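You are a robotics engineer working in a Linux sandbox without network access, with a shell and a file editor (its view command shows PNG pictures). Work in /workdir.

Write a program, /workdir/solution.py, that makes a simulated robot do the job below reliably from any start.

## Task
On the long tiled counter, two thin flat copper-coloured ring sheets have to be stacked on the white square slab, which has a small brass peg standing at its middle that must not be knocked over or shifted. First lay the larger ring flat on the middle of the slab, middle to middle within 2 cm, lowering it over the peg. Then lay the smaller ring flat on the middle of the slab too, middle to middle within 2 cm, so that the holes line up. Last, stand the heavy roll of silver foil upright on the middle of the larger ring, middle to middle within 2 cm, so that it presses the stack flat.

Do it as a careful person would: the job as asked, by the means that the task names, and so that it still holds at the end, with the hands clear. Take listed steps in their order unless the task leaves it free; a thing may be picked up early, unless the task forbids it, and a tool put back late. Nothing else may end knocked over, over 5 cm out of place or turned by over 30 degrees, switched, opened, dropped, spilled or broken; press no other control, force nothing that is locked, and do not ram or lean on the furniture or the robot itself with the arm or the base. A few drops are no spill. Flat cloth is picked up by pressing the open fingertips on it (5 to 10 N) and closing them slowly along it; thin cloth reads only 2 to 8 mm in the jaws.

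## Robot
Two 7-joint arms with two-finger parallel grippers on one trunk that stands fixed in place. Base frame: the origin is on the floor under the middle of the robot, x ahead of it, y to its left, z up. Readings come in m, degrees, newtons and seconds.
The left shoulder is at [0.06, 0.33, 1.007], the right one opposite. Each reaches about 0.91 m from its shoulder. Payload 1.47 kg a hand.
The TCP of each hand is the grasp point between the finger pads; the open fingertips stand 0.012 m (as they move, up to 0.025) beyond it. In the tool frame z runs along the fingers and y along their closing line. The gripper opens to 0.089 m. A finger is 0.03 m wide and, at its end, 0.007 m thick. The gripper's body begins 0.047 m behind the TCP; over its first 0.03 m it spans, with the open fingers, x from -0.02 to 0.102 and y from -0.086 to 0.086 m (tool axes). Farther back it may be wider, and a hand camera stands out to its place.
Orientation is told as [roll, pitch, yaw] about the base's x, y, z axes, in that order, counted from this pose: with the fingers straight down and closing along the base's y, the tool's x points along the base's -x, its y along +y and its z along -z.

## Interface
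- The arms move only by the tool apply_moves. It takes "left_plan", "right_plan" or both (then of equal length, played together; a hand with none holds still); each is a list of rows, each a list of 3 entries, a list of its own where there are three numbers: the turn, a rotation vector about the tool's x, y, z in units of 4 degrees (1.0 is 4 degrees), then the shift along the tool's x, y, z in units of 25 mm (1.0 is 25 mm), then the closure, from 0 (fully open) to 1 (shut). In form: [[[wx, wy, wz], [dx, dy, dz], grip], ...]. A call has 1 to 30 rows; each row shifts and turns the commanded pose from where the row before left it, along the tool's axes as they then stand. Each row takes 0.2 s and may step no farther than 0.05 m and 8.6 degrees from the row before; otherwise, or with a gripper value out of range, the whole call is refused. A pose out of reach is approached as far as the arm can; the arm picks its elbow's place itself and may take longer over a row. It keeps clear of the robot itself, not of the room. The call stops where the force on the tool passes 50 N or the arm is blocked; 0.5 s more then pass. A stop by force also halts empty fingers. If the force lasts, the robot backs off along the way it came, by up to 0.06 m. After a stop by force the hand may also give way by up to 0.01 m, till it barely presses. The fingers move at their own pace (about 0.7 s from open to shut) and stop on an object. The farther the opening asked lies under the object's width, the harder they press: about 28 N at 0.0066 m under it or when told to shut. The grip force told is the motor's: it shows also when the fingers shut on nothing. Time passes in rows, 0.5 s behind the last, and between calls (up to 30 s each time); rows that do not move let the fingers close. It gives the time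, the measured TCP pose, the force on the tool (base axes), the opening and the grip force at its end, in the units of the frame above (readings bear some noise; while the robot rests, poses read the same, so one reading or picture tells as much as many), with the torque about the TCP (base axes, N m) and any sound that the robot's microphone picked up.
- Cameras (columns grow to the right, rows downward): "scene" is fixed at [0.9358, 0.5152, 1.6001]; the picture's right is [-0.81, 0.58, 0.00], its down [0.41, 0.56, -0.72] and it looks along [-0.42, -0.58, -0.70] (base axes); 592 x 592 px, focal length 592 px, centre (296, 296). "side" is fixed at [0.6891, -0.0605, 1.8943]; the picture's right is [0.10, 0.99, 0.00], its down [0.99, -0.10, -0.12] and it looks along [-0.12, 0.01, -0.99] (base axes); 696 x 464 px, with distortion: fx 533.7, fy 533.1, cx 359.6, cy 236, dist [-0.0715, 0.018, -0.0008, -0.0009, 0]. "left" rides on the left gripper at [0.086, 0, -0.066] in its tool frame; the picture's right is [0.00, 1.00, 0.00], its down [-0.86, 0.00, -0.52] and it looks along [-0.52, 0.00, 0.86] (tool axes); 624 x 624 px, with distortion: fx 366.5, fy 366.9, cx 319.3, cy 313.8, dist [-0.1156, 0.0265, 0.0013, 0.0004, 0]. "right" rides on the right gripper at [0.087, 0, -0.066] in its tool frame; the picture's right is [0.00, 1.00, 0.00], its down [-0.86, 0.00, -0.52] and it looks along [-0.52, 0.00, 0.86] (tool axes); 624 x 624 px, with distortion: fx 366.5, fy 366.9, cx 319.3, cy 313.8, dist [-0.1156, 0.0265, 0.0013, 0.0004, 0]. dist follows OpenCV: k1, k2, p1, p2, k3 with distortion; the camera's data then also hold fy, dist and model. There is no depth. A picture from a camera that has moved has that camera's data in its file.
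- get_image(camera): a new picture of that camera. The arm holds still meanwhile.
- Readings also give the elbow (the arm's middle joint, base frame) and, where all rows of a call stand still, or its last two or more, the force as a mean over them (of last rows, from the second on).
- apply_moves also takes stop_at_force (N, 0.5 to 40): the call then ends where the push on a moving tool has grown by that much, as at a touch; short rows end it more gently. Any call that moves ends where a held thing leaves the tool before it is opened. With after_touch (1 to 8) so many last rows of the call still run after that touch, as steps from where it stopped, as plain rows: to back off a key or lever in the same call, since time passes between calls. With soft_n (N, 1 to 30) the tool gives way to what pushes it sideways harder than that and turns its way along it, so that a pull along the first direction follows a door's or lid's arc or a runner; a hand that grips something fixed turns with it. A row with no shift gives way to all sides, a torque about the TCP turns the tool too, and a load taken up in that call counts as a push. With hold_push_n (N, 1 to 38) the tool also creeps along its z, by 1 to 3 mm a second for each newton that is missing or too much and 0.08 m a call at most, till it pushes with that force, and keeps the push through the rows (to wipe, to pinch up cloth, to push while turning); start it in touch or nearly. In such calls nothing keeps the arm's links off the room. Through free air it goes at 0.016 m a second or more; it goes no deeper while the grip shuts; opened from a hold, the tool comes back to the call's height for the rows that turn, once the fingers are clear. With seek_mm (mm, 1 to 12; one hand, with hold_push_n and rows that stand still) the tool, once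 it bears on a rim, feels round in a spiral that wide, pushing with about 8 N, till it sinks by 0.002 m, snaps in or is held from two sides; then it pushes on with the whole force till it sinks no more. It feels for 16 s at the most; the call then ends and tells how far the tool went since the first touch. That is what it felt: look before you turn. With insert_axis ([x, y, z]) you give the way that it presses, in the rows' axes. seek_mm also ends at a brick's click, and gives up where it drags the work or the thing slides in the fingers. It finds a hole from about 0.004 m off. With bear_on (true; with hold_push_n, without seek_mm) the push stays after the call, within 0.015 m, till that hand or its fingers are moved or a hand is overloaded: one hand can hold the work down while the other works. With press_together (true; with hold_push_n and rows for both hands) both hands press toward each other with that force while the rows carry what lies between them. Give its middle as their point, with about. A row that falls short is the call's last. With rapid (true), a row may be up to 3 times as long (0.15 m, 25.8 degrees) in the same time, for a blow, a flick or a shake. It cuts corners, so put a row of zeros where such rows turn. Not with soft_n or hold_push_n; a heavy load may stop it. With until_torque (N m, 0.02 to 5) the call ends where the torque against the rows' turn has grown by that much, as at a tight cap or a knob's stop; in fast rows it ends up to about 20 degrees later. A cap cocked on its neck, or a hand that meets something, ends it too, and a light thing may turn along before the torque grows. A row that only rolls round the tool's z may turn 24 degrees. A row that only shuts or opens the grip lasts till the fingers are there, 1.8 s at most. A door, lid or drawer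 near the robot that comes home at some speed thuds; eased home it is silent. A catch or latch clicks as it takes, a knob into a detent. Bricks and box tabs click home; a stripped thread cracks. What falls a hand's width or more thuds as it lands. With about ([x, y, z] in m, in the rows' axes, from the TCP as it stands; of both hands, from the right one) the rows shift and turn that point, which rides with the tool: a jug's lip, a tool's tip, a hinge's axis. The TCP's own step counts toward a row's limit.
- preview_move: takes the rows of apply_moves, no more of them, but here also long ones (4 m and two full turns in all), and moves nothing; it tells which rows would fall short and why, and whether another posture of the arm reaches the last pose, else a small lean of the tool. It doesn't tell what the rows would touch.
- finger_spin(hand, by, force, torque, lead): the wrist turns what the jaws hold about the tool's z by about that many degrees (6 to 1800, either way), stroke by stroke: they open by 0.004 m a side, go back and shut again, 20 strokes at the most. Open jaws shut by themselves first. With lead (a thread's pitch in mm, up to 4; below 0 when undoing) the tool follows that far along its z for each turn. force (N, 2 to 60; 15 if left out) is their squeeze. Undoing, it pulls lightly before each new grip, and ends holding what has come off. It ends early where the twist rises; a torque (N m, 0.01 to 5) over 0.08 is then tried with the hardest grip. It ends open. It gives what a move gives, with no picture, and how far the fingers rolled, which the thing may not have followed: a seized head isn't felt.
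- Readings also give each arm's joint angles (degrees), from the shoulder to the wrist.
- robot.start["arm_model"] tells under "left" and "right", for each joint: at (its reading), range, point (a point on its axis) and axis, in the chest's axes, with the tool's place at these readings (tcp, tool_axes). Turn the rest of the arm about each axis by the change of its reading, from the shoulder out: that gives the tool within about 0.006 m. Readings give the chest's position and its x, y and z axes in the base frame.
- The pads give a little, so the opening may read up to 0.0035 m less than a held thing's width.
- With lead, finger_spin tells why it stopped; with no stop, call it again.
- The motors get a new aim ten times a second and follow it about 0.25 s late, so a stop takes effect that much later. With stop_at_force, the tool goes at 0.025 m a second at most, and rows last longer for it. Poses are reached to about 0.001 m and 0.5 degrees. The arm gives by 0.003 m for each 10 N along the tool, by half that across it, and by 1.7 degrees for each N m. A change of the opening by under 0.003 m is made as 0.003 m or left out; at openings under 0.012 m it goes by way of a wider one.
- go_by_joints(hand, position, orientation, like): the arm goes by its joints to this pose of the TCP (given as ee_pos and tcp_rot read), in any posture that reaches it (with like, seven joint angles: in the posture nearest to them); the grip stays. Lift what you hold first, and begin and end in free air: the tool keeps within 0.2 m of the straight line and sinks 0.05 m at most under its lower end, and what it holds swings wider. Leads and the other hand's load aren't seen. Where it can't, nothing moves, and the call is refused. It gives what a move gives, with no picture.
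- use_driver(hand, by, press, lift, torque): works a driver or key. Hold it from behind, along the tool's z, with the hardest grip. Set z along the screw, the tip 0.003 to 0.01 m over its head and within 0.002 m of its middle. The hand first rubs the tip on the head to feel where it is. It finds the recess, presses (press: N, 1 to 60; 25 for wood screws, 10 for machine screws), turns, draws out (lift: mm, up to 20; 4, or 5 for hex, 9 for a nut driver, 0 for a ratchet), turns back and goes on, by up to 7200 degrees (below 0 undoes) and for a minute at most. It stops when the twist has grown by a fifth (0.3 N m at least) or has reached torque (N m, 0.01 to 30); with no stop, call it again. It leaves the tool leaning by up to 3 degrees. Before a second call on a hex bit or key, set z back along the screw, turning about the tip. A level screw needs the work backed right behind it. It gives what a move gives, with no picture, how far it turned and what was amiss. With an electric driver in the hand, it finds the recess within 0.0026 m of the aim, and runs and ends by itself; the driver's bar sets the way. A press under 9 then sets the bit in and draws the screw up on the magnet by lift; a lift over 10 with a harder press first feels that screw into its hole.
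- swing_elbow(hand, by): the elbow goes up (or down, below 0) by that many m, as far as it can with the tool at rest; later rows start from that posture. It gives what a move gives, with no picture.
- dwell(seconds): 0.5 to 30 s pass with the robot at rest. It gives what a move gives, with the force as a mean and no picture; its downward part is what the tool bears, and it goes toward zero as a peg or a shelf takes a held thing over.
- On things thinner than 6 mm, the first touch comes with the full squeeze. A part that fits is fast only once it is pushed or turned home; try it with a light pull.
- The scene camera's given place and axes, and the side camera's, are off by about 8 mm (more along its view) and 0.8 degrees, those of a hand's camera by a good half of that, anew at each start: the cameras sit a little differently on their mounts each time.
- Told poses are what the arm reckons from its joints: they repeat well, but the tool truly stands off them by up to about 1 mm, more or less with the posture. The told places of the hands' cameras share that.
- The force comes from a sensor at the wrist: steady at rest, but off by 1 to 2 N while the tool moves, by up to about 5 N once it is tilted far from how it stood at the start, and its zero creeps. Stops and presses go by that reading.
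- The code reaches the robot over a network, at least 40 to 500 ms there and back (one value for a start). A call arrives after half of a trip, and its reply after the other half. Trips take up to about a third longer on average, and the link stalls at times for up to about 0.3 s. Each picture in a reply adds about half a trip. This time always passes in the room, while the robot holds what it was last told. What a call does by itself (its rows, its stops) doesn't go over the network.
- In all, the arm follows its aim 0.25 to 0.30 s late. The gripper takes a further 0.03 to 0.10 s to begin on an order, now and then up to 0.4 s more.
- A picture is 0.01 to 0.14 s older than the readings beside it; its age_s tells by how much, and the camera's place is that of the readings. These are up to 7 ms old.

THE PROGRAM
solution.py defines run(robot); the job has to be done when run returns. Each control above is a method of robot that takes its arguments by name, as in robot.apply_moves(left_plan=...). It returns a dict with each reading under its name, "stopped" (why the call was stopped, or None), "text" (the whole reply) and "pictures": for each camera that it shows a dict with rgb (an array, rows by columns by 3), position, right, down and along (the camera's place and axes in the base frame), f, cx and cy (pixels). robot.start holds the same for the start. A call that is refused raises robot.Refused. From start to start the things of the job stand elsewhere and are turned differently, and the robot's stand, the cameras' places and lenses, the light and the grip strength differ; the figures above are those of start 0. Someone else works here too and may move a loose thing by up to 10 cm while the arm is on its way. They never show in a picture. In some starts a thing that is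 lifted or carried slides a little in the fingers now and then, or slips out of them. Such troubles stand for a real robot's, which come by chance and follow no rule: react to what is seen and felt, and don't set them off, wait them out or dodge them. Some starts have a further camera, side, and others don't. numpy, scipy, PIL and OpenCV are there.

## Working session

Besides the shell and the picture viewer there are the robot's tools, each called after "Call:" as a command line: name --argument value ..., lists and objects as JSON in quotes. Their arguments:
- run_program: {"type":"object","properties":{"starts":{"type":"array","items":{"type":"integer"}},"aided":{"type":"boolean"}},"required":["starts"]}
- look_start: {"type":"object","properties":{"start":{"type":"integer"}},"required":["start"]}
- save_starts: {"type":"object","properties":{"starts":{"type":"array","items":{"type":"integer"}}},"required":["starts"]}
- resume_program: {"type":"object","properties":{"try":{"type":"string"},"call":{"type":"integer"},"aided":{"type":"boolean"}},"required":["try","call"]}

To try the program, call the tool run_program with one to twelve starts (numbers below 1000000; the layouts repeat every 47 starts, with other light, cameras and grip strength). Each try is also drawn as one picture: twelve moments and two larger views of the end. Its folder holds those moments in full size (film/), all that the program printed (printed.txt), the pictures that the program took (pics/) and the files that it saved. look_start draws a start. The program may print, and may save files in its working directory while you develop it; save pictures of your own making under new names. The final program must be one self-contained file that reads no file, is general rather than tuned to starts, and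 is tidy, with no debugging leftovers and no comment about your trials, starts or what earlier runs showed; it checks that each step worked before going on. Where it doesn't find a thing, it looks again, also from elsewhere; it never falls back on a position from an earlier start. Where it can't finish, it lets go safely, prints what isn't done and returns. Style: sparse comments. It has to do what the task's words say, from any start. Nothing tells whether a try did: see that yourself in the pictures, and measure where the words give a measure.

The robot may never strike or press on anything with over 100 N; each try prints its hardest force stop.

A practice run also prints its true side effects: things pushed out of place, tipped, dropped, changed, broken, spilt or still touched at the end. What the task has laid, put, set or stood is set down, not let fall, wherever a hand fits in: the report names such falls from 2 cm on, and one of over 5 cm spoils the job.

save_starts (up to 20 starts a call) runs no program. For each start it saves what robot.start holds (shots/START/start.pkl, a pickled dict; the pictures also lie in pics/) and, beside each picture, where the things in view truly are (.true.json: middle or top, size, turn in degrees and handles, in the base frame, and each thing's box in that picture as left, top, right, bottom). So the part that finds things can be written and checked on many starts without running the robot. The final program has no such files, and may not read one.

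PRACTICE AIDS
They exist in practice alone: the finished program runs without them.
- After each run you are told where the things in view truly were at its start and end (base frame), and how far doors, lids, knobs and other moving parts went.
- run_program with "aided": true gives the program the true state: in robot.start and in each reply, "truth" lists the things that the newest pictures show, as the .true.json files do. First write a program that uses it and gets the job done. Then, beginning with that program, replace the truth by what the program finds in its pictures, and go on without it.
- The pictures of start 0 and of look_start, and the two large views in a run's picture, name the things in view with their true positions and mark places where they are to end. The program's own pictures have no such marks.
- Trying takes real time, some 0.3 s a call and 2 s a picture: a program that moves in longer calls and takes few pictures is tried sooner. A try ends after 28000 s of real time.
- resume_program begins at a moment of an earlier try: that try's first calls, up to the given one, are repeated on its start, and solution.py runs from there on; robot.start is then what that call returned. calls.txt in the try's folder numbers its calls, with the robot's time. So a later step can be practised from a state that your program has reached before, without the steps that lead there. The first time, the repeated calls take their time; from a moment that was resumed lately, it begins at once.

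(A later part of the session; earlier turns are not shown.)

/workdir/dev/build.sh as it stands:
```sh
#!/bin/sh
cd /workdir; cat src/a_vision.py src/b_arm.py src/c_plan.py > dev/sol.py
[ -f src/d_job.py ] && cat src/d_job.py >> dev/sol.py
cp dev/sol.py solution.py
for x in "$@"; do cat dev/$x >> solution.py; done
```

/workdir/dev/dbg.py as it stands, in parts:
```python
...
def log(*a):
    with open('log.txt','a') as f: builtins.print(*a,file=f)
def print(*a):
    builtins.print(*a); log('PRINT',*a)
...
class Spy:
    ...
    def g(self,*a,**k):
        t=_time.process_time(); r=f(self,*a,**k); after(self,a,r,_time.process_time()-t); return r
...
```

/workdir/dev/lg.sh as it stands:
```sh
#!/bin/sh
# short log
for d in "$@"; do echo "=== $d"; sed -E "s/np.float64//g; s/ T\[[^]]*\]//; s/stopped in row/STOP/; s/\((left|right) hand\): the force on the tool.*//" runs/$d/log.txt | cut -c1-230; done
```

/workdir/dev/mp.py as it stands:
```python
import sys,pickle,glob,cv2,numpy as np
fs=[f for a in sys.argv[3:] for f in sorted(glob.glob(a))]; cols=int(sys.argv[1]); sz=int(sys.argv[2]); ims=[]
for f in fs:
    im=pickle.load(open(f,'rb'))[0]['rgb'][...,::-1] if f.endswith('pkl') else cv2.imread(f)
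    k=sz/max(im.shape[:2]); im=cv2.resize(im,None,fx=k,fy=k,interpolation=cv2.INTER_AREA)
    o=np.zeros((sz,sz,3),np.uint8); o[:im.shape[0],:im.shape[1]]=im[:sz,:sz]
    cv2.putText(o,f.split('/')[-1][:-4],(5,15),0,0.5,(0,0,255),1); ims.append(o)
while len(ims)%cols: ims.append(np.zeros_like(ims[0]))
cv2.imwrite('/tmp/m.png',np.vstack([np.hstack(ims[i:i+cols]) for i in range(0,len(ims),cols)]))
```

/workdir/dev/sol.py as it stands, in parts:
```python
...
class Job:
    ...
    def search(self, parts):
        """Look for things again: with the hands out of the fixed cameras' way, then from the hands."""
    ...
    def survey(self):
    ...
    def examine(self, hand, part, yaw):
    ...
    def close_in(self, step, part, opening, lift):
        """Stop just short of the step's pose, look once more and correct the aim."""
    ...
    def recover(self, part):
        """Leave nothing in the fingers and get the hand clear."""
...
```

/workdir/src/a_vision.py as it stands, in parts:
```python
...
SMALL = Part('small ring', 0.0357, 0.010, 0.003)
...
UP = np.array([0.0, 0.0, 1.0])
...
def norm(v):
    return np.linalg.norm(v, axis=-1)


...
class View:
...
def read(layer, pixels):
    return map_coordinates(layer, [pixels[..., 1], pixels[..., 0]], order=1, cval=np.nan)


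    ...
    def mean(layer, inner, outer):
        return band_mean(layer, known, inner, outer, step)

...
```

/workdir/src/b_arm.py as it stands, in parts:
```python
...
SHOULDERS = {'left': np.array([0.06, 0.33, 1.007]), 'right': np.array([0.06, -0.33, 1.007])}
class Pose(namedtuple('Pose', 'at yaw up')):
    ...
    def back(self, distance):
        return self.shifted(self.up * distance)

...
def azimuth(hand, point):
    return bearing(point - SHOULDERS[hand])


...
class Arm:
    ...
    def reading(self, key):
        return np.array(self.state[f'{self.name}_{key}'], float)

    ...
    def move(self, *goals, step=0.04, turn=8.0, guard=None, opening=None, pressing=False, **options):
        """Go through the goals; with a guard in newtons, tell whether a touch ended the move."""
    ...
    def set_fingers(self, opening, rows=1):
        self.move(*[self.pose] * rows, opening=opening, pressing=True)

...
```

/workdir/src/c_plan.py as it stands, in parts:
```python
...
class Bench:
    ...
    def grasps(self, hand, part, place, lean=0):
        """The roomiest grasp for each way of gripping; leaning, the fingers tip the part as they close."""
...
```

View /workdir/runs/034_start99/film.png

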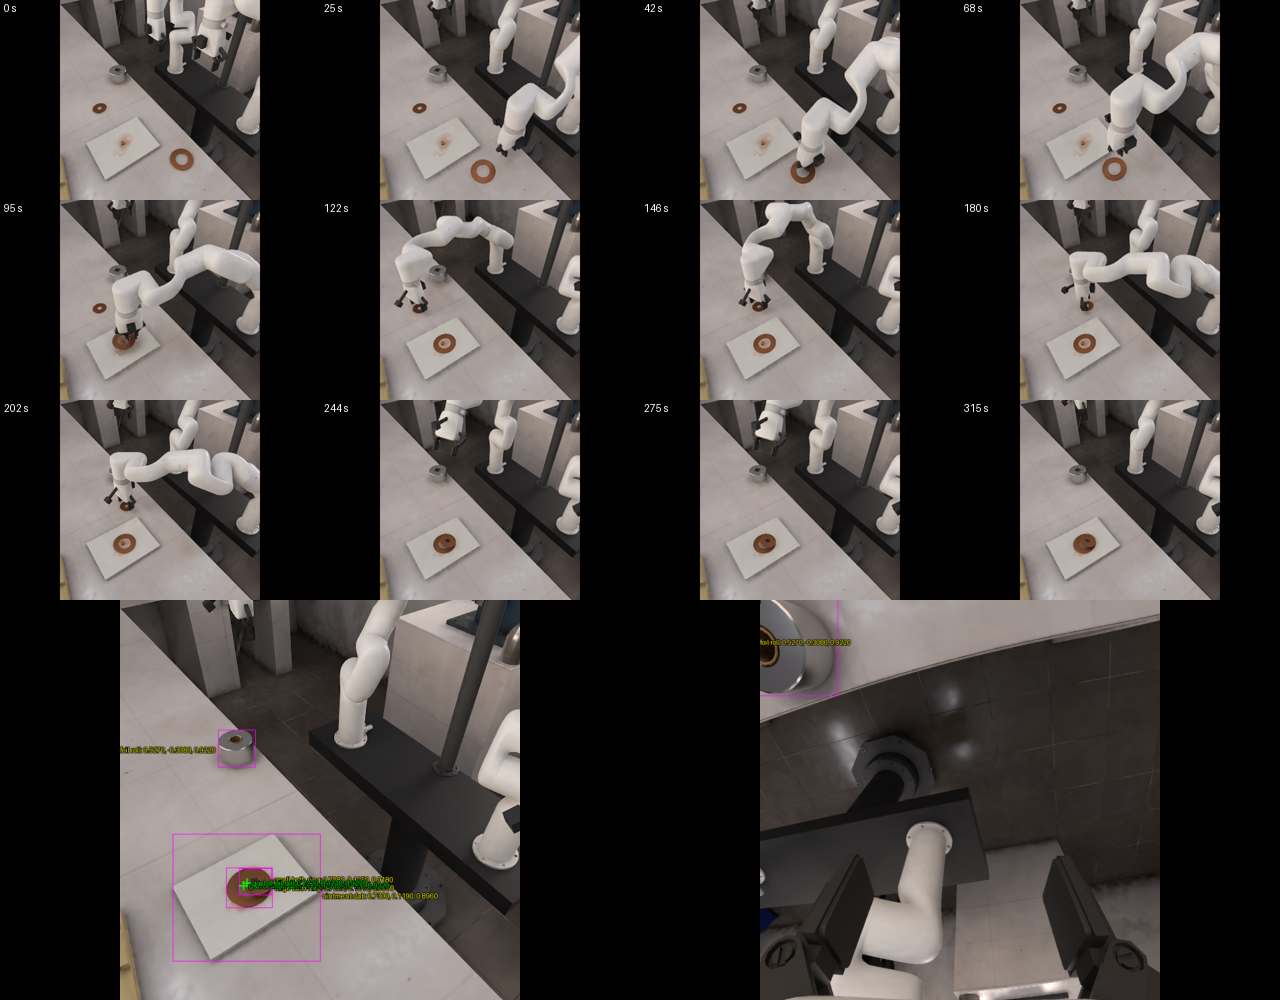

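```bash
cd /workdir; sh dev/lg.sh 034_start99 | grep -E "#(10[4-9]|11[89]|12[0-9]) " | cut -c1-200; python3 dev/mp.py 3 460 runs/034_start99/p023* runs/034_start99/p024* runs/034_start99/p031*; echo; sh dev/lg.sh 034_start102 | grep -B3 "small ring: it slipped" | cut -c1-170
```

```text
   #104 t184.3 l n9 g3 p[602.6, -79.9, 904.3] r[0.0, 0.0, 142.7] F[0.0, 0.3, 1.0] w0.0789 0.2 j21,52 STOP 9 
   #105 t185.2 l n1 g p[602.6, -80.0, 904.2] r[0.1, 0.0, 142.7] F[0.2, 0.3, 1.8] w0.0789 0.2 j21,52 
   #106 t186.5 l n1 g p[603.0, -80.2, 908.0] r[0.2, 0.2, 142.8] F[0.0, 0.8, 7.2] w0.0664 19.0 j21,52 
   #107 t187.9 l n3 g p[602.2, -80.0, 930.4] r[0.1, 0.0, 142.8] F[0.2, 0.1, 0.1] w0.0592 0.9 j22,52 
   #108 t188.4 l n3 g p[602.2, -80.1, 930.6] r[0.1, 0.0, 142.8] F[0.1, 0.1, 0.0] w0.0568 0.0 j22,52 STOP 1 (left hand): the held thing left the tool; the commanded pose is now the measured one
   #109 t189.7 l n3 g p[602.4, -80.0, 944.4] r[0.1, 0.1, 142.8] F[-0.1, 0.2, -0.2] w0.0568 0.1 j23,52 
   #118 t204.4 l n9 g3 p[602.4, -79.2, 904.3] r[0.1, -0.2, -171.9] F[0.0, -0.2, 0.7] w0.0789 0.1 j24,50 STOP 9 
   #119 t205.3 l n1 g p[602.4, -79.2, 904.3] r[0.1, -0.2, -172.0] F[0.2, -0.5, 1.6] w0.0789 0.5 j24,50 
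   #120 t206.5 l n1 g p[603.4, -78.4, 907.8] r[0.0, 0.0, -171.9] F[-0.5, 2.1, 7.5] w0.0664 18.5 j24,50 
   #121 t207.8 l n3 g p[602.5, -79.7, 929.4] r[0.1, -0.2, -172.0] F[-0.1, 0.1, -0.9] w0.0664 18.0 j25,50 
   #122 t217.4 l n20 g5 p[672.8, 125.4, 931.4] r[0.8, 2.9, 172.4] F[0.1, -0.5, -0.8] w0.0664 18.1 j1,37 
   #123 t218.6 l n2 g p[673.2, 125.9, 947.6] r[0.8, 2.8, 172.4] F[-0.1, 0.0, -0.7] w0.0664 18.5 j1,36 
   #124 pic 23 left {'small': ([0.672, 0.126, 0.931], 3)}
   #125 t219.9 l n1 g p[674.9, 126.0, 947.6] r[0.8, 2.9, 172.4] F[0.0, -0.2, -0.7] w0.0664 18.7 j1,37 
   #126 t221.6 l n5 g p[731.8, 118.5, 948.6] r[0.5, 3.0, 172.4] F[0.2, 0.2, 0.4] w0.0568 0.1 j9,56 STOP 5 (left hand): the held thing left the tool; the commanded pose is now the measured one
   #127 t222.9 l n3 g p[731.0, 118.6, 962.5] r[0.5, 2.9, 172.4] F[-0.2, -0.1, -0.7] w0.0568 0.1 j11,58 
   #128 t224.3 l n3 g p[712.9, 124.4, 1010.7] r[1.5, 8.8, 172.4] F[0.1, -0.3, -0.4] w0.0568 0.0 j4,40 
   #129 t225.5 l n2 g p[702.0, 128.4, 1013.1] r[0.0, 6.1, 162.6] F[-0.1, 0.2, -0.4] w0.0887 0.0 j4,40 

   #39 t74.4 r n1 g p[641.8, -158.3, 909.7] r[0.0, 0.4, -163.5] F[0.5, 0.1, 7.8] w0.0665 19.7 j-5,32 
   #40 t75.7 r n3 g p[640.6, -158.9, 931.9] r[0.0, 0.3, -163.5] F[-0.2, 0.1, 0.1] w0.0665 0.1 j-5,30 
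   #41 t76.3 r n8 g5 p[640.4, -158.7, 931.6] r[0.0, 0.3, -163.5] F[-0.1, 0.1, 0.1] w0.057 0.2 j-5,30 STOP 1 (right hand): the held thing left the tool; the commanded pose
PRINT small ring: it slipped out of the fingers
--
   #53 t94.3 r n1 g p[639.5, -161.8, 906.2] r[0.1, 0.3, -118.6] F[0.2, -0.3, 1.9] w0.0788 0.8 j-10,33 
   #54 t95.7 r n1 g p[639.4, -161.0, 909.6] r[0.0, 0.4, -118.5] F[-0.6, -0.1, 7.9] w0.0665 19.9 j-10,32 
   #55 t96.9 r n3 g p[638.5, -161.4, 932.1] r[0.1, 0.4, -118.5] F[-0.2, -0.1, 0.0] w0.0567 0.0 j-10,31 STOP 3 (right hand): the held thing left the tool; the commanded po
PRINT small ring: it slipped out of the fingers
--
   #68 t117.8 r n1 g p[638.8, -165.4, 909.7] r[0.0, 0.3, 151.0] F[-1.4, -2.0, 7.7] w0.0668 19.8 j0,30 
   #69 t119.1 r n3 g p[637.7, -164.5, 932.3] r[-0.2, 0.2, 151.0] F[-0.5, -0.4, -0.7] w0.0668 19.7 j0,28 
   #70 t120.7 r n9 g5 p[625.0, -151.3, 932.1] r[-0.3, 0.3, 149.6] F[0.0, -0.1, 0.2] w0.057 0.0 j1,26 STOP 3 (right hand): the held thing left the tool; the commanded pose
PRINT small ring: it slipped out of the fingers
--
   #100 t176.1 l n1 g p[579.8, -101.8, 909.3] r[0.1, 0.0, 170.5] F[-0.9, 1.5, 7.8] w0.0665 20.8 j21,52 
   #101 t177.4 l n3 g p[578.8, -101.9, 930.9] r[0.0, -0.1, 170.5] F[-0.5, 0.2, -0.6] w0.0665 20.0 j22,51 
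   #102 t179.5 l n20 g5 p[587.7, -72.0, 930.5] r[0.0, 0.0, 177.6] F[-0.3, 0.1, 0.2] w0.0567 0.1 j17,47 STOP 4 (left hand): the held thing left the tool; the commanded pos
PRINT small ring: it slipped out of the fingers
```

View /tmp/m.png

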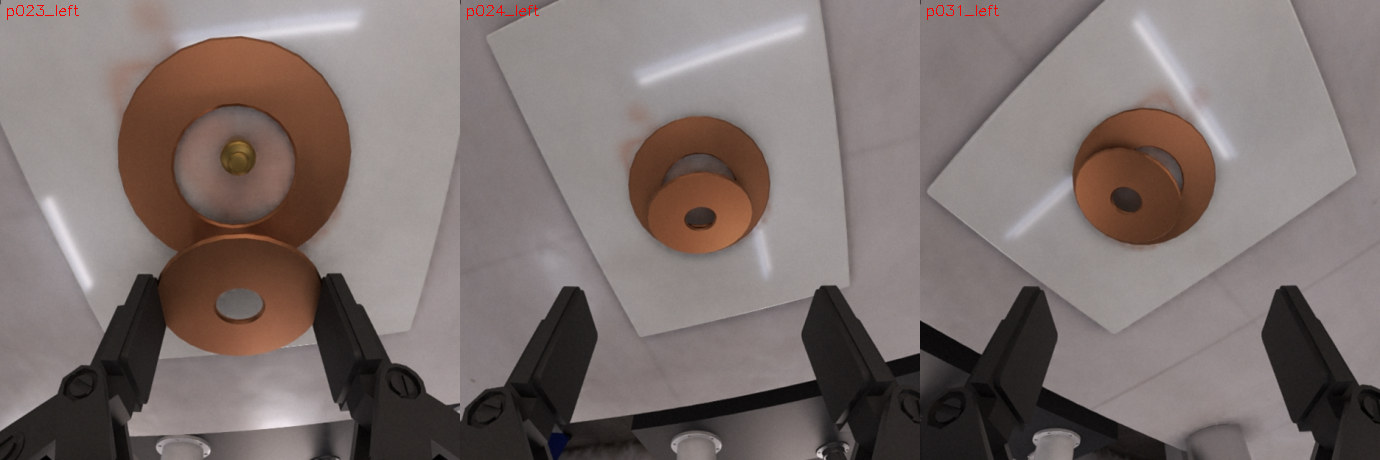

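```bash
cd /workdir; cat > dev/st4.py <<'E'
import re,glob,numpy as np,ast,sys
rows=[]
for d in sorted(sum((glob.glob('runs/'+p) for p in sys.argv[1:]),[])):
    try: L=open(d+'/log.txt').read().replace('np.float64','').split('\n')
    except: continue
    prev=None;cur=None
    for l in L:
        m=re.search(r't([\d.]+) (\w) n(\d+) g(\S*) p(\[.*?\]) r(\[.*?\]) F(\[.*?\]) T\[.*?\] w([\d.]+) ([\d.]+)',l)
        if m:
            r=dict(t=float(m[1]),p=np.array(ast.literal_eval(m[5])),r=ast.literal_eval(m[6]),F=ast.literal_eval(m[7]),w=float(m[8])*1000,g=float(m[9]))
            if prev and 77<prev['w']<81 and 62<r['w']<75 and r['g']>10 and r['p'][2]<925:
                cur=dict(d=d[5:],w=r['w'],g=r['g'],F=r['F'][2],F0=prev['F'][2],dz=r['p'][2]-prev['p'][2],t=r['t'],p=r['p'],out='',dist=0,last=r['p'],tilt=np.hypot(*r['r'][:2]));rows.append(cur)
            elif cur:
                cur['dist']+=np.linalg.norm(r['p']-cur['last']);cur['last']=r['p']
                if r['g']<5: cur['out']='SLIP';cur['dt']=r['t']-cur['t'];cur=None
            prev=r
        if l.startswith('lower') and cur: cur['out']='ok';cur=None
for lo,hi in((62,68),(68,70.5),(70.5,75)):
    R=[r for r in rows if lo<=r['w']<hi and r['out']]
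    print(lo,hi,len(R),'slips',sum(r['out']=='SLIP' for r in R),'F',np.mean([r['F'] for r in R]).round(1),'F0',np.mean([r['F0'] for r in R]).round(1),'dz',np.mean([r['dz'] for r in R]).round(1),'g',np.mean([r['g'] for r in R]).round(1))
for r in sorted(rows,key=lambda r:r['w']):
    if r['out']=='SLIP' or r['w']<68: print(r['d'],f"w{r['w']:.1f} g{r['g']} F{r['F']} F0 {r['F0']} dz{r['dz']:.1f} tilt{r['tilt']:.0f}",r['out'],f"{r['dist']:.0f}")
E
python3 dev/st4.py '01[789]_*' '02[0139]_*' '03*_*'
```

```text
62 68 54 slips 21 F 7.4 F0 1.9 dz 3.7 g 24.4
68 70.5 18 slips 5 F 6.6 F0 2.0 dz 2.9 g 25.0
70.5 75 57 slips 4 F 5.7 F0 2.0 dz 2.4 g 26.0
017_start1 w66.2 g23.7 F6.3 F0 1.9 dz3.8 tilt0 ok 248
023_start3 w66.3 g27.6 F7.4 F0 2.4 dz3.7 tilt0 SLIP 175
030_start36 w66.3 g25.9 F7.3 F0 1.9 dz3.7 tilt0 ok 355
031_start46 w66.3 g18.8 F6.4 F0 1.8 dz4.0 tilt0 ok 290
032_start66 w66.3 g27.2 F7.4 F0 1.9 dz3.6 tilt0 SLIP 23
032_start66 w66.3 g25.1 F7.7 F0 2.2 dz3.7 tilt0 SLIP 265
018_start0 w66.4 g27.4 F7.6 F0 2.2 dz3.8 tilt0 SLIP 109
018_start0 w66.4 g27.6 F7.4 F0 2.2 dz3.6 tilt0 SLIP 169
018_start25 w66.4 g27.4 F7.5 F0 1.9 dz3.6 tilt0 ok 244
020_start0 w66.4 g27.5 F7.7 F0 2.2 dz3.7 tilt0 SLIP 235
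020_start25 w66.4 g27.7 F7.4 F0 1.7 dz3.8 tilt0 ok 258
021_start25 w66.4 g27.8 F6.5 F0 1.7 dz3.6 tilt0 ok 260
023_start19 w66.4 g27.6 F7.6 F0 1.8 dz3.8 tilt0 ok 281
029_start17 w66.4 g22.3 F6.6 F0 1.6 dz3.8 tilt15 SLIP 23
029_start23 w66.4 g23.2 F7.2 F0 2.0 dz3.7 tilt0 ok 289
030_start26 w66.4 g25.5 F7.2 F0 2.3 dz3.8 tilt0 ok 421
030_start30 w66.4 g24.9 F7.6 F0 2.2 dz3.7 tilt0 SLIP 22
030_start34 w66.4 g25.6 F6.7 F0 1.7 dz3.7 tilt0 ok 281
030_start34 w66.4 g25.4 F9.0 F0 2.0 dz3.7 tilt0 ok 291
032_start93 w66.4 g26.4 F6.5 F0 2.0 dz3.7 tilt0 ok 291
034_start117 w66.4 g26.0 F8.4 F0 2.0 dz3.7 tilt0 ok 283
034_start99 w66.4 g19.0 F7.2 F0 1.8 dz3.8 tilt0 SLIP 22
034_start99 w66.4 g18.5 F7.5 F0 1.6 dz3.5 tilt0 SLIP 314
023_start15 w66.5 g20.7 F6.7 F0 1.7 dz3.7 tilt0 ok 165
023_start7 w66.5 g28.0 F7.7 F0 1.7 dz3.8 tilt0 ok 324
029_start20 w66.5 g23.4 F7.5 F0 1.7 dz3.7 tilt0 ok 267
030_start35 w66.5 g25.8 F6.9 F0 1.5 dz3.6 tilt0 ok 318
032_start72 w66.5 g26.1 F6.8 F0 2.1 dz3.5 tilt0 ok 259
033_start63 w66.5 g26.3 F7.9 F0 1.6 dz3.4 tilt0 ok 299
033_start77 w66.5 g21.4 F8.5 F0 1.7 dz3.8 tilt0 ok 268
034_start101 w66.5 g19.8 F9.2 F0 2.6 dz3.7 tilt0 SLIP 21
034_start102 w66.5 g19.7 F7.8 F0 2.2 dz3.9 tilt0 SLIP 22
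034_start102 w66.5 g19.9 F7.9 F0 1.9 dz3.4 tilt0 SLIP 23
034_start102 w66.5 g20.3 F8.1 F0 2.0 dz3.2 tilt0 ok 127
034_start102 w66.5 g20.8 F7.8 F0 2.1 dz3.6 tilt0 SLIP 53
030_start37 w66.6 g18.6 F6.8 F0 1.8 dz4.1 tilt0 ok 63
034_start109 w66.6 g24.4 F7.4 F0 1.8 dz3.9 tilt0 SLIP 22
034_start109 w66.6 g26.2 F7.7 F0 2.2 dz3.6 tilt0 SLIP 98
033_start47 w66.7 g25.4 F6.5 F0 1.5 dz3.6 tilt0 ok 221
034_start97 w66.7 g22.5 F6.3 F0 1.7 dz3.5 tilt0 ok 251
018_start0 w66.8 g27.8 F6.9 F0 2.2 dz3.7 tilt0 SLIP 174
023_start3 w66.8 g27.6 F8.0 F0 2.2 dz3.7 tilt0 ok 226
023_start6 w66.8 g27.9 F7.5 F0 1.8 dz3.8 tilt0 ok 247
029_start0 w66.8 g27.2 F7.0 F0 2.2 dz3.8 tilt0 SLIP 189
029_start0 w66.8 g25.3 F7.2 F0 1.8 dz3.7 tilt0 ok 313
029_start17 w66.8 g21.8 F6.1 F0 1.7 dz3.2 tilt16 ok 222
034_start102 w66.8 g19.8 F7.7 F0 1.9 dz3.5 tilt0 SLIP 41
021_start28 w66.9 g27.8 F7.5 F0 2.4 dz3.3 tilt0 ok 331
023_start12 w66.9 g27.3 F8.8 F0 2.3 dz3.6 tilt0 ok 340
030_start37 w66.9 g20.7 F7.3 F0 1.6 dz3.8 tilt0 ok 249
034_start109 w66.9 g24.7 F7.3 F0 2.2 dz3.7 tilt0 ok 94
023_start5 w67.0 g27.6 F8.0 F0 1.6 dz3.7 tilt0 SLIP 207
032_start43 w67.0 g25.0 F7.1 F0 2.0 dz3.8 tilt0 SLIP 242
033_start59 w67.0 g21.4 F7.1 F0 2.0 dz3.8 tilt0 ok 316
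033_start75 w69.5 g25.8 F5.9 F0 2.0 dz3.0 tilt0 SLIP 139
034_start99 w69.9 g20.0 F6.1 F0 1.8 dz2.8 tilt0 SLIP 135
029_start20 w70.1 g24.8 F5.9 F0 1.5 dz2.7 tilt0 SLIP 21
023_start2 w70.3 g21.3 F6.4 F0 1.8 dz3.2 tilt0 SLIP 311
018_start0 w70.4 g26.9 F7.0 F0 2.3 dz2.7 tilt0 SLIP 198
034_start101 w71.3 g19.9 F6.8 F0 2.5 dz2.4 tilt0 SLIP 64
023_start15 w71.5 g20.2 F4.7 F0 1.7 dz2.7 tilt0 SLIP 159
018_start0 w72.0 g27.3 F5.3 F0 2.4 dz2.1 tilt0 SLIP 79
029_start17 w72.0 g23.6 F5.5 F0 1.9 dz2.4 tilt0 SLIP 77
```

```bash
cd /workdir; sed -e "s/77<prev\['w'\]<81 and 62<r\['w'\]<75/40<prev['w']<44 and 17<r['w']<33/" -e "s/((62,68),(68,70.5),(70.5,75))/((17,24),(24,25),(25,26),(26,27),(27,33))/" -e "s/^for r in sorted(rows.*/for r in []:/" dev/st4.py > dev/st5.py; python3 dev/st5.py '01[789]_*' '02[0139]_*' '03*_*' 2>/dev/null
cat > dev/exp1.py <<'E'

def run(robot):
    job=Job(Spy(robot)); job.survey(); b=job.bench; part=SMALL
    import itertools
    combos=list(itertools.product((0.001,0.003,0.005),('fast','slow'),(0.079,)))*4
    k=0
    while k<len(combos):
        try:
            hand=min(SHOULDERS,key=lambda h:norm(b.places[part].top-SHOULDERS[h]))
            job.examine(hand,part,azimuth(hand,b.places[part].top)-180)
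            step=b.grasps(hand,part,b.places[part])[0]; b.tried.append(step.pose)
            arm,pose=job.close_in(step,part,0.079,UP*0.014)
            for depth,speed,op in combos[k:k+6]:
                arm.move(pose.back(-0.003),step=0.002,guard=3)
                arm.move(arm.pose.back(-depth),pressing=True); f0=arm.reading('ft_force')[2]; z0=arm.reading('ee_pos')[2]
                if speed=='fast': arm.set_fingers(0.057)
                else: arm.set_fingers(0.064,rows=10)
                builtins.print(f"d{depth*1000:.0f} {speed} w{arm.width*1000:.1f} g{arm.reading('gripper_force')} F{f0:.1f}->{arm.reading('ft_force')[2]:.1f} dz{(arm.reading('ee_pos')[2]-z0)*1000:.1f}")
                arm.opening=arm.width; arm.set_fingers(0.079); arm.move(pose.back(0.003),pressing=True); k+=1
        except Trouble as t:
            builtins.print(t); job.recover(part)
E
sh dev/build.sh dbg.py exp1.py
```

```text
17 24 0 slips 0 F nan F0 nan dz nan g nan
24 25 16 slips 3 F 4.5 F0 2.1 dz 1.3 g 27.2
25 26 15 slips 6 F 4.3 F0 1.9 dz 1.2 g 25.7
26 27 30 slips 2 F 4.2 F0 2.0 dz 1.2 g 26.1
27 33 45 slips 14 F 4.3 F0 1.9 dz 1.1 g 26.3
```

Call:
run_program --starts '[102,101]' --aided true

```text
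start 102: the program ran to its end; ended at 369 s after 157 calls; force stops 0; side effects: none; picture: runs/035_start102/film.png
truly, at the start (base frame, m): large bath ring middle [0.595, 0.336, 0.891], turned -21.0 degrees; ointment slab middle [0.68, 0.148, 0.896], turned -90.0 degrees; small bath ring middle [0.64, -0.157, 0.891], turned 46.0 degrees; foil roll middle [0.466, -0.11, 0.922], turned -4.0 degrees; brass weight middle [0.68, 0.148, 0.912], turned 180.0 degrees
truly, at the end (base frame, m): large bath ring middle [0.595, 0.336, 0.891], turned -21.0 degrees; ointment slab middle [0.68, 0.148, 0.896], turned -90.0 degrees; small bath ring middle [0.642, -0.159, 0.891], turned 39.0 degrees; foil roll middle [0.466, -0.11, 0.922], turned -4.0 degrees; brass weight middle [0.68, 0.148, 0.912], turned 180.0 degrees; wooden block middle [0.965, 0.148, 0.912], turned 172.0 degrees
d1 fast w66.5 g19.3 F2.2->7.9 dz3.8
d1 slow w66.5 g21.0 F2.0->6.7 dz3.2
d3 fast w66.5 g20.5 F4.4->9.7 dz4.2
d3 slow w66.8 g4.4 F4.4->8.3 dz3.7
d5 fast w66.5 g20.9 F6.4->11.6 dz4.5
d5 slow w66.5 g6.7 F6.5->4.4 dz4.0
d1 fast w66.5 g19.5 F2.1->7.5 dz3.5
d1 slow w66.5 g21.6 F2.2->8.9 dz3.8
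d3 fast w66.5 g19.2 F4.4->9.9 dz4.1
d3 slow w66.5 g21.4 F4.6->10.1 dz3.8
d5 fast w66.5 g19.7 F6.9->12.8 dz4.1
d5 slow w66.5 g4.7 F6.9->4.6 dz4.2
d1 fast w71.1 g21.9 F1.9->5.7 dz2.5
d1 slow w71.1 g21.4 F2.0->5.4 dz2.6
d3 fast w71.1 g21.8 F3.6->6.0 dz2.7
d3 slow w71.1 g21.1 F3.8->9.1 dz2.9
d5 fast w71.1 g21.7 F6.1->10.5 dz3.1
d5 slow w71.1 g20.0 F6.5->10.3 dz3.1
d1 fast w71.7 g22.1 F2.0->7.2 dz2.9
d1 slow w71.7 g22.2 F2.1->7.8 dz2.4
d3 fast w71.7 g21.0 F3.9->8.2 dz2.4
d3 slow w71.7 g20.9 F3.9->9.0 dz2.7
d5 fast w71.7 g22.0 F6.6->11.2 dz2.9
d5 slow w71.7 g21.1 F6.8->0.3 dz3.0

start 101: the program ran to its end; ended at 344 s after 154 calls; force stops 0; side effects: none; picture: runs/035_start101/film.png
truly, at the start (base frame, m): large bath ring middle [0.483, 0.113, 0.891], turned 103.0 degrees; ointment slab middle [0.68, -0.074, 0.896], turned -90.0 degrees; small bath ring middle [0.637, -0.328, 0.891], turned -46.0 degrees; foil roll middle [0.623, -0.45, 0.922], turned -8.0 degrees; brass weight middle [0.68, -0.074, 0.912], turned 180.0 degrees
truly, at the end (base frame, m): large bath ring middle [0.483, 0.113, 0.891], turned 103.0 degrees; ointment slab middle [0.68, -0.074, 0.896], turned -90.0 degrees; small bath ring middle [0.64, -0.332, 0.891], turned -51.0 degrees; foil roll middle [0.623, -0.45, 0.922], turned -8.0 degrees; brass weight middle [0.68, -0.074, 0.912], turned 180.0 degrees; wooden block middle [0.965, -0.074, 0.912], turned 172.0 degrees
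d1 fast w68.9 g20.1 F2.3->7.1 dz2.9
d1 slow w66.5 g16.5 F2.4->9.6 dz3.7
d3 fast w66.5 g19.3 F4.9->11.4 dz4.3
d3 slow w66.5 g19.3 F4.7->11.0 dz3.8
d5 fast w66.5 g18.9 F7.5->13.6 dz4.1
d5 slow w66.5 g19.8 F7.2->14.3 dz4.3
d1 fast w71.3 g19.2 F2.8->7.0 dz2.9
d1 slow w71.3 g19.1 F2.3->7.5 dz2.4
d3 fast w71.3 g19.5 F4.6->8.5 dz3.2
d3 slow w71.3 g19.2 F4.8->10.1 dz2.9
d5 fast w71.3 g20.2 F7.7->12.1 dz3.3
d5 slow w70.8 g19.8 F7.2->11.6 dz3.0
d1 fast w66.5 g18.5 F2.2->8.3 dz3.5
d1 slow w66.5 g19.4 F2.0->9.6 dz3.5
d3 fast w66.5 g17.7 F4.6->11.0 dz4.2
d3 slow w66.5 g19.6 F4.7->11.6 dz4.1
d5 fast w66.5 g18.3 F7.2->13.5 dz4.1
d5 slow w66.5 g19.7 F7.1->4.3 dz4.1
d1 fast w71.3 g19.3 F2.3->7.6 dz2.8
d1 slow w71.3 g19.2 F2.1->5.7 dz2.5
d3 fast w71.3 g19.6 F5.0->8.7 dz2.9
d3 slow w71.3 g19.2 F4.3->9.1 dz3.0
d5 fast w71.3 g20.1 F6.7->11.9 dz3.1
d5 slow w70.8 g19.8 F7.1->11.9 dz3.2
```

```bash
cd /workdir; cat > /tmp/t.py <<'E'
import sys,io,contextlib,glob,re
sys.argv=['x','01[789]_*','02[0139]_*','03[0-4]*_*']
with contextlib.redirect_stdout(io.StringIO()): exec(open('dev/st4.py').read())
other=set();anyslip=set()
for d in glob.glob('runs/0*_*/log.txt'):
    t=open(d).read(); s=d.split('/')[1].split('_')[1]
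    if d.split('/')[1][:3] in('022','024','025','026','027','028'): continue
    if re.search(r'large ring: it slipped|foil roll: (it slipped|it has sagged|cannot see how)',t): other.add(s)
for name,sel in(('starts where another part slipped too',lambda r:r['d'].split('_')[1] in other),('other starts',lambda r:r['d'].split('_')[1] not in other)):
    print(name)
    for lo,hi in((62,68),(68,75)):
        R=[r for r in rows if lo<=r['w']<hi and r['out'] and sel(r)]
        S=[r for r in R if r['out']=='SLIP']
        print('  ',lo,hi,'takes',len(R),'slips',len(S),'m carried',round(sum(r['dist'] for r in R)/1000,1),sorted({r['d'].split('start')[1] for r in S}))
E
python3 /tmp/t.py; sed -e "s/^for r in \[\]:/for r in sorted(rows,key=lambda r:r['dist']):/; s/if r\['out'\]=='SLIP' or r\['w'\]<68: print.*/if r['out']=='SLIP': print(round(r['dist']),end=' ')/" dev/st5.py > /tmp/st6.py; python3 /tmp/st6.py '01[789]_*' '02[0139]_*' '03[0-4]*_*' 2>/dev/null | tail -1
```

```text
starts where another part slipped too
   62 68 takes 28 slips 18 m carried 4.5 ['0', '102', '109', '17', '43', '5', '66', '99']
   68 75 takes 31 slips 6 m carried 7.6 ['0', '15', '17', '2', '99']
other starts
   62 68 takes 26 slips 3 m carried 6.6 ['101', '3', '30']
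   68 75 takes 44 slips 3 m carried 12.2 ['101', '20', '75']
18 19 19 19 19 19 20 36 60 94 120 129 129 132 137 160 171 195 201 210 228 241 242 357 379 
```

```bash
cd /workdir; cat dev/scen2.py; cat dev/t12.py | head -40; grep -h "'small': (\[[^]]*0\.9[012][0-9]\], \([3-9]\|[1-9][0-9]\))" runs/02[5-8]*/log.txt | grep -o "'small': ([^)]*)" | sort -u | head -20
```

```text
# ---- forced drops while crossing over the peg
_settle=Arm.settle_on
_left={LARGE:1,SMALL:3,ROLL:0}
_rng=np.random.default_rng()
def settle_on(arm,goal):
    if arm.grip and _left[arm.grip.part]:
        part=arm.grip.part; _left[part]-=1
        f=_rng.uniform(0.0,0.4) if part is SMALL else 0.79
        arm.move(arm.pose.shifted((goal.at-arm.pose.at)*f),step=0.012)
        log('DROP',part.name,'left',mm(norm(goal.at-arm.pose.at)))
        arm.grip,arm.lost=None,arm.grip
        arm.opening=arm.width; arm.set_fingers(arm.width+0.008)
        raise Trouble('forced drop')
    return _settle(arm,goal)
Arm.settle_on=settle_on
_advance=Job.advance
def advance(self,part):
    if part is ROLL or self.robot.calls>200: raise SystemError
    return _advance(self,part)
Job.advance=advance
_work=Job.work
def work(self):
    with suppress(SystemError): _work(self)
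Job.work=work
from data import *
import time
cv2.setNumThreads(1)
class J(Job):
    def __init__(s): s.bench=Bench()
for item in [i for a in sys.argv[1:] for i in files(False,a)]:
    f=item[1]
    if 'scene' in f or 'side' in f: continue
    v,th=calibrated(f)
    if not {'small bath ring','large bath ring','ointment slab'}<=set(th): continue
    t=th['small bath ring']; c=np.array(t['centre']); L=np.array(th['large bath ring']['centre'])
    if t['foot_top_z'][0]>0.909 or norm(v.position-c)>0.3 or not 0.012<norm(flat(c-L))<0.095 or 'foil roll' in th and norm(flat(th['foil roll']['centre']-L))<0.1: continue
    j=J(); b=j.bench; b.counter=0.89; sl=th['ointment slab']; b.turn=sl['yaw']+(90 if sl['size'][0]<sl['size'][1] else 0)
    b.places[PEG]=Place(np.array(sl['centre']),UP)
    b.stack.append(LARGE); b.places[LARGE]=Place(L+UP*0.002,UP)
    b.places[SMALL]=Place(at_height(c,b.support(c)+0.003),UP)
    t0=time.time(); r=j.measure(v,SMALL); t0=time.time()-t0
    top,sc=spot(v,SMALL,b.places[SMALL].top,(0.14,0.14)); p5=fit_part(v,SMALL,Place(top,UP),5)
    print(f[-28:],'cam',round(v.position[2],2),'tilt',t['tilt'],'L',round(norm(flat(c-L))*1000),'peg',round(norm(flat(c-b.peg))*1000),'spot',round(sc,2),np.round((top-c)*1000),'p5',p5 and round(float(tilt_of(p5.normal))),r and (round(float(tilt_of(r.normal)),1),np.round((r.top-r.normal*0.0015-c)*1000,1).tolist()))
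'small': ([0.656, 0.129, 0.906], 4)
'small': ([0.657, 0.129, 0.906], 4)
'small': ([0.659, -0.129, 0.906], 4)
'small': ([0.66, 0.128, 0.906], 4)
'small': ([0.665, -0.102, 0.915], 19)
'small': ([0.665, -0.104, 0.914], 19)
'small': ([0.668, 0.129, 0.906], 4)
'small': ([0.669, 0.134, 0.906], 4)
'small': ([0.671, -0.13, 0.906], 4)
'small': ([0.672, -0.128, 0.906], 4)
'small': ([0.673, -0.121, 0.915], 20)
'small': ([0.673, -0.125, 0.914], 19)
'small': ([0.674, 0.143, 0.906], 4)
'small': ([0.675, -0.127, 0.906], 4)
'small': ([0.675, 0.137, 0.906], 4)
'small': ([0.676, -0.119, 0.916], 21)
'small': ([0.676, 0.134, 0.906], 4)
'small': ([0.677, 0.137, 0.906], 4)
```

```bash
cd /workdir; ls; ls dev src; wc -l src/*; cat /tmp/p2b.txt | grep -E 'DEAD|LOOP|EXC' | head
```

```text
dev
geo.py
lst.py
mont.py
pics
runs
shots
solution.py
src
src_bak_030
start0
dev:
build.sh
cal.pkl
cfg.py
data.py
dbg.py
e1.py
e2.py
e3.py
e4.py
e5.py
e6.py
e7.py
ed.py
exp1.py
fing.pkl
lg.sh
lib.py
mk.sh
mp.py
p1.py
p2.py
scen.py
scen2.py
sol.py
st1.py
st2.py
st3.py
st4.py
st5.py
t1.py
t10.py
t11.py
t12.py
t2.py
t3.py
t4.py
t5.py
t6.py
t7.py
t8.py
t9.py
v0.py
v1.py
v2.py

src:
a_vision.py
b_arm.py
c_plan.py
d_job.py
  329 src/a_vision.py
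  177 src/b_arm.py
  377 src/c_plan.py
  487 src/d_job.py
 1370 total
DEAD 33/13 | L: r lean15 looks1 | S: NONE [ 0.995 -0.29   0.893][ 0.7  -0.26  0.96] 1s
DEAD 33/31 | L: r lean15 looks1 | S: NONE [ 0.971 -0.186  0.893][ 0.7  -0.26  0.96] 2s
LOOP 43/34 | L: l lean0 looks1 | S: dragr l lean0 looks1 | F: moved moved moved moved moved moved moved moved  5s
DEAD 33/40 | L: l lean13 looks1 | S: NONE [ 0.976 -0.239  0.893][ 0.7  -0.26  0.96] 1s
DEAD 33/42 | L: r lean13 looks1 | S: NONE [ 0.975 -0.176  0.893][ 0.7  -0.26  0.96] 1s
DEAD 28/44 | L: NONE [1.019 0.345 0.893][ 0.63 -0.28  0.96] 0s
DEAD 33/48 | L: r lean15 looks1 | S: NONE [ 0.977 -0.198  0.893][ 0.7  -0.26  0.96] 2s
```

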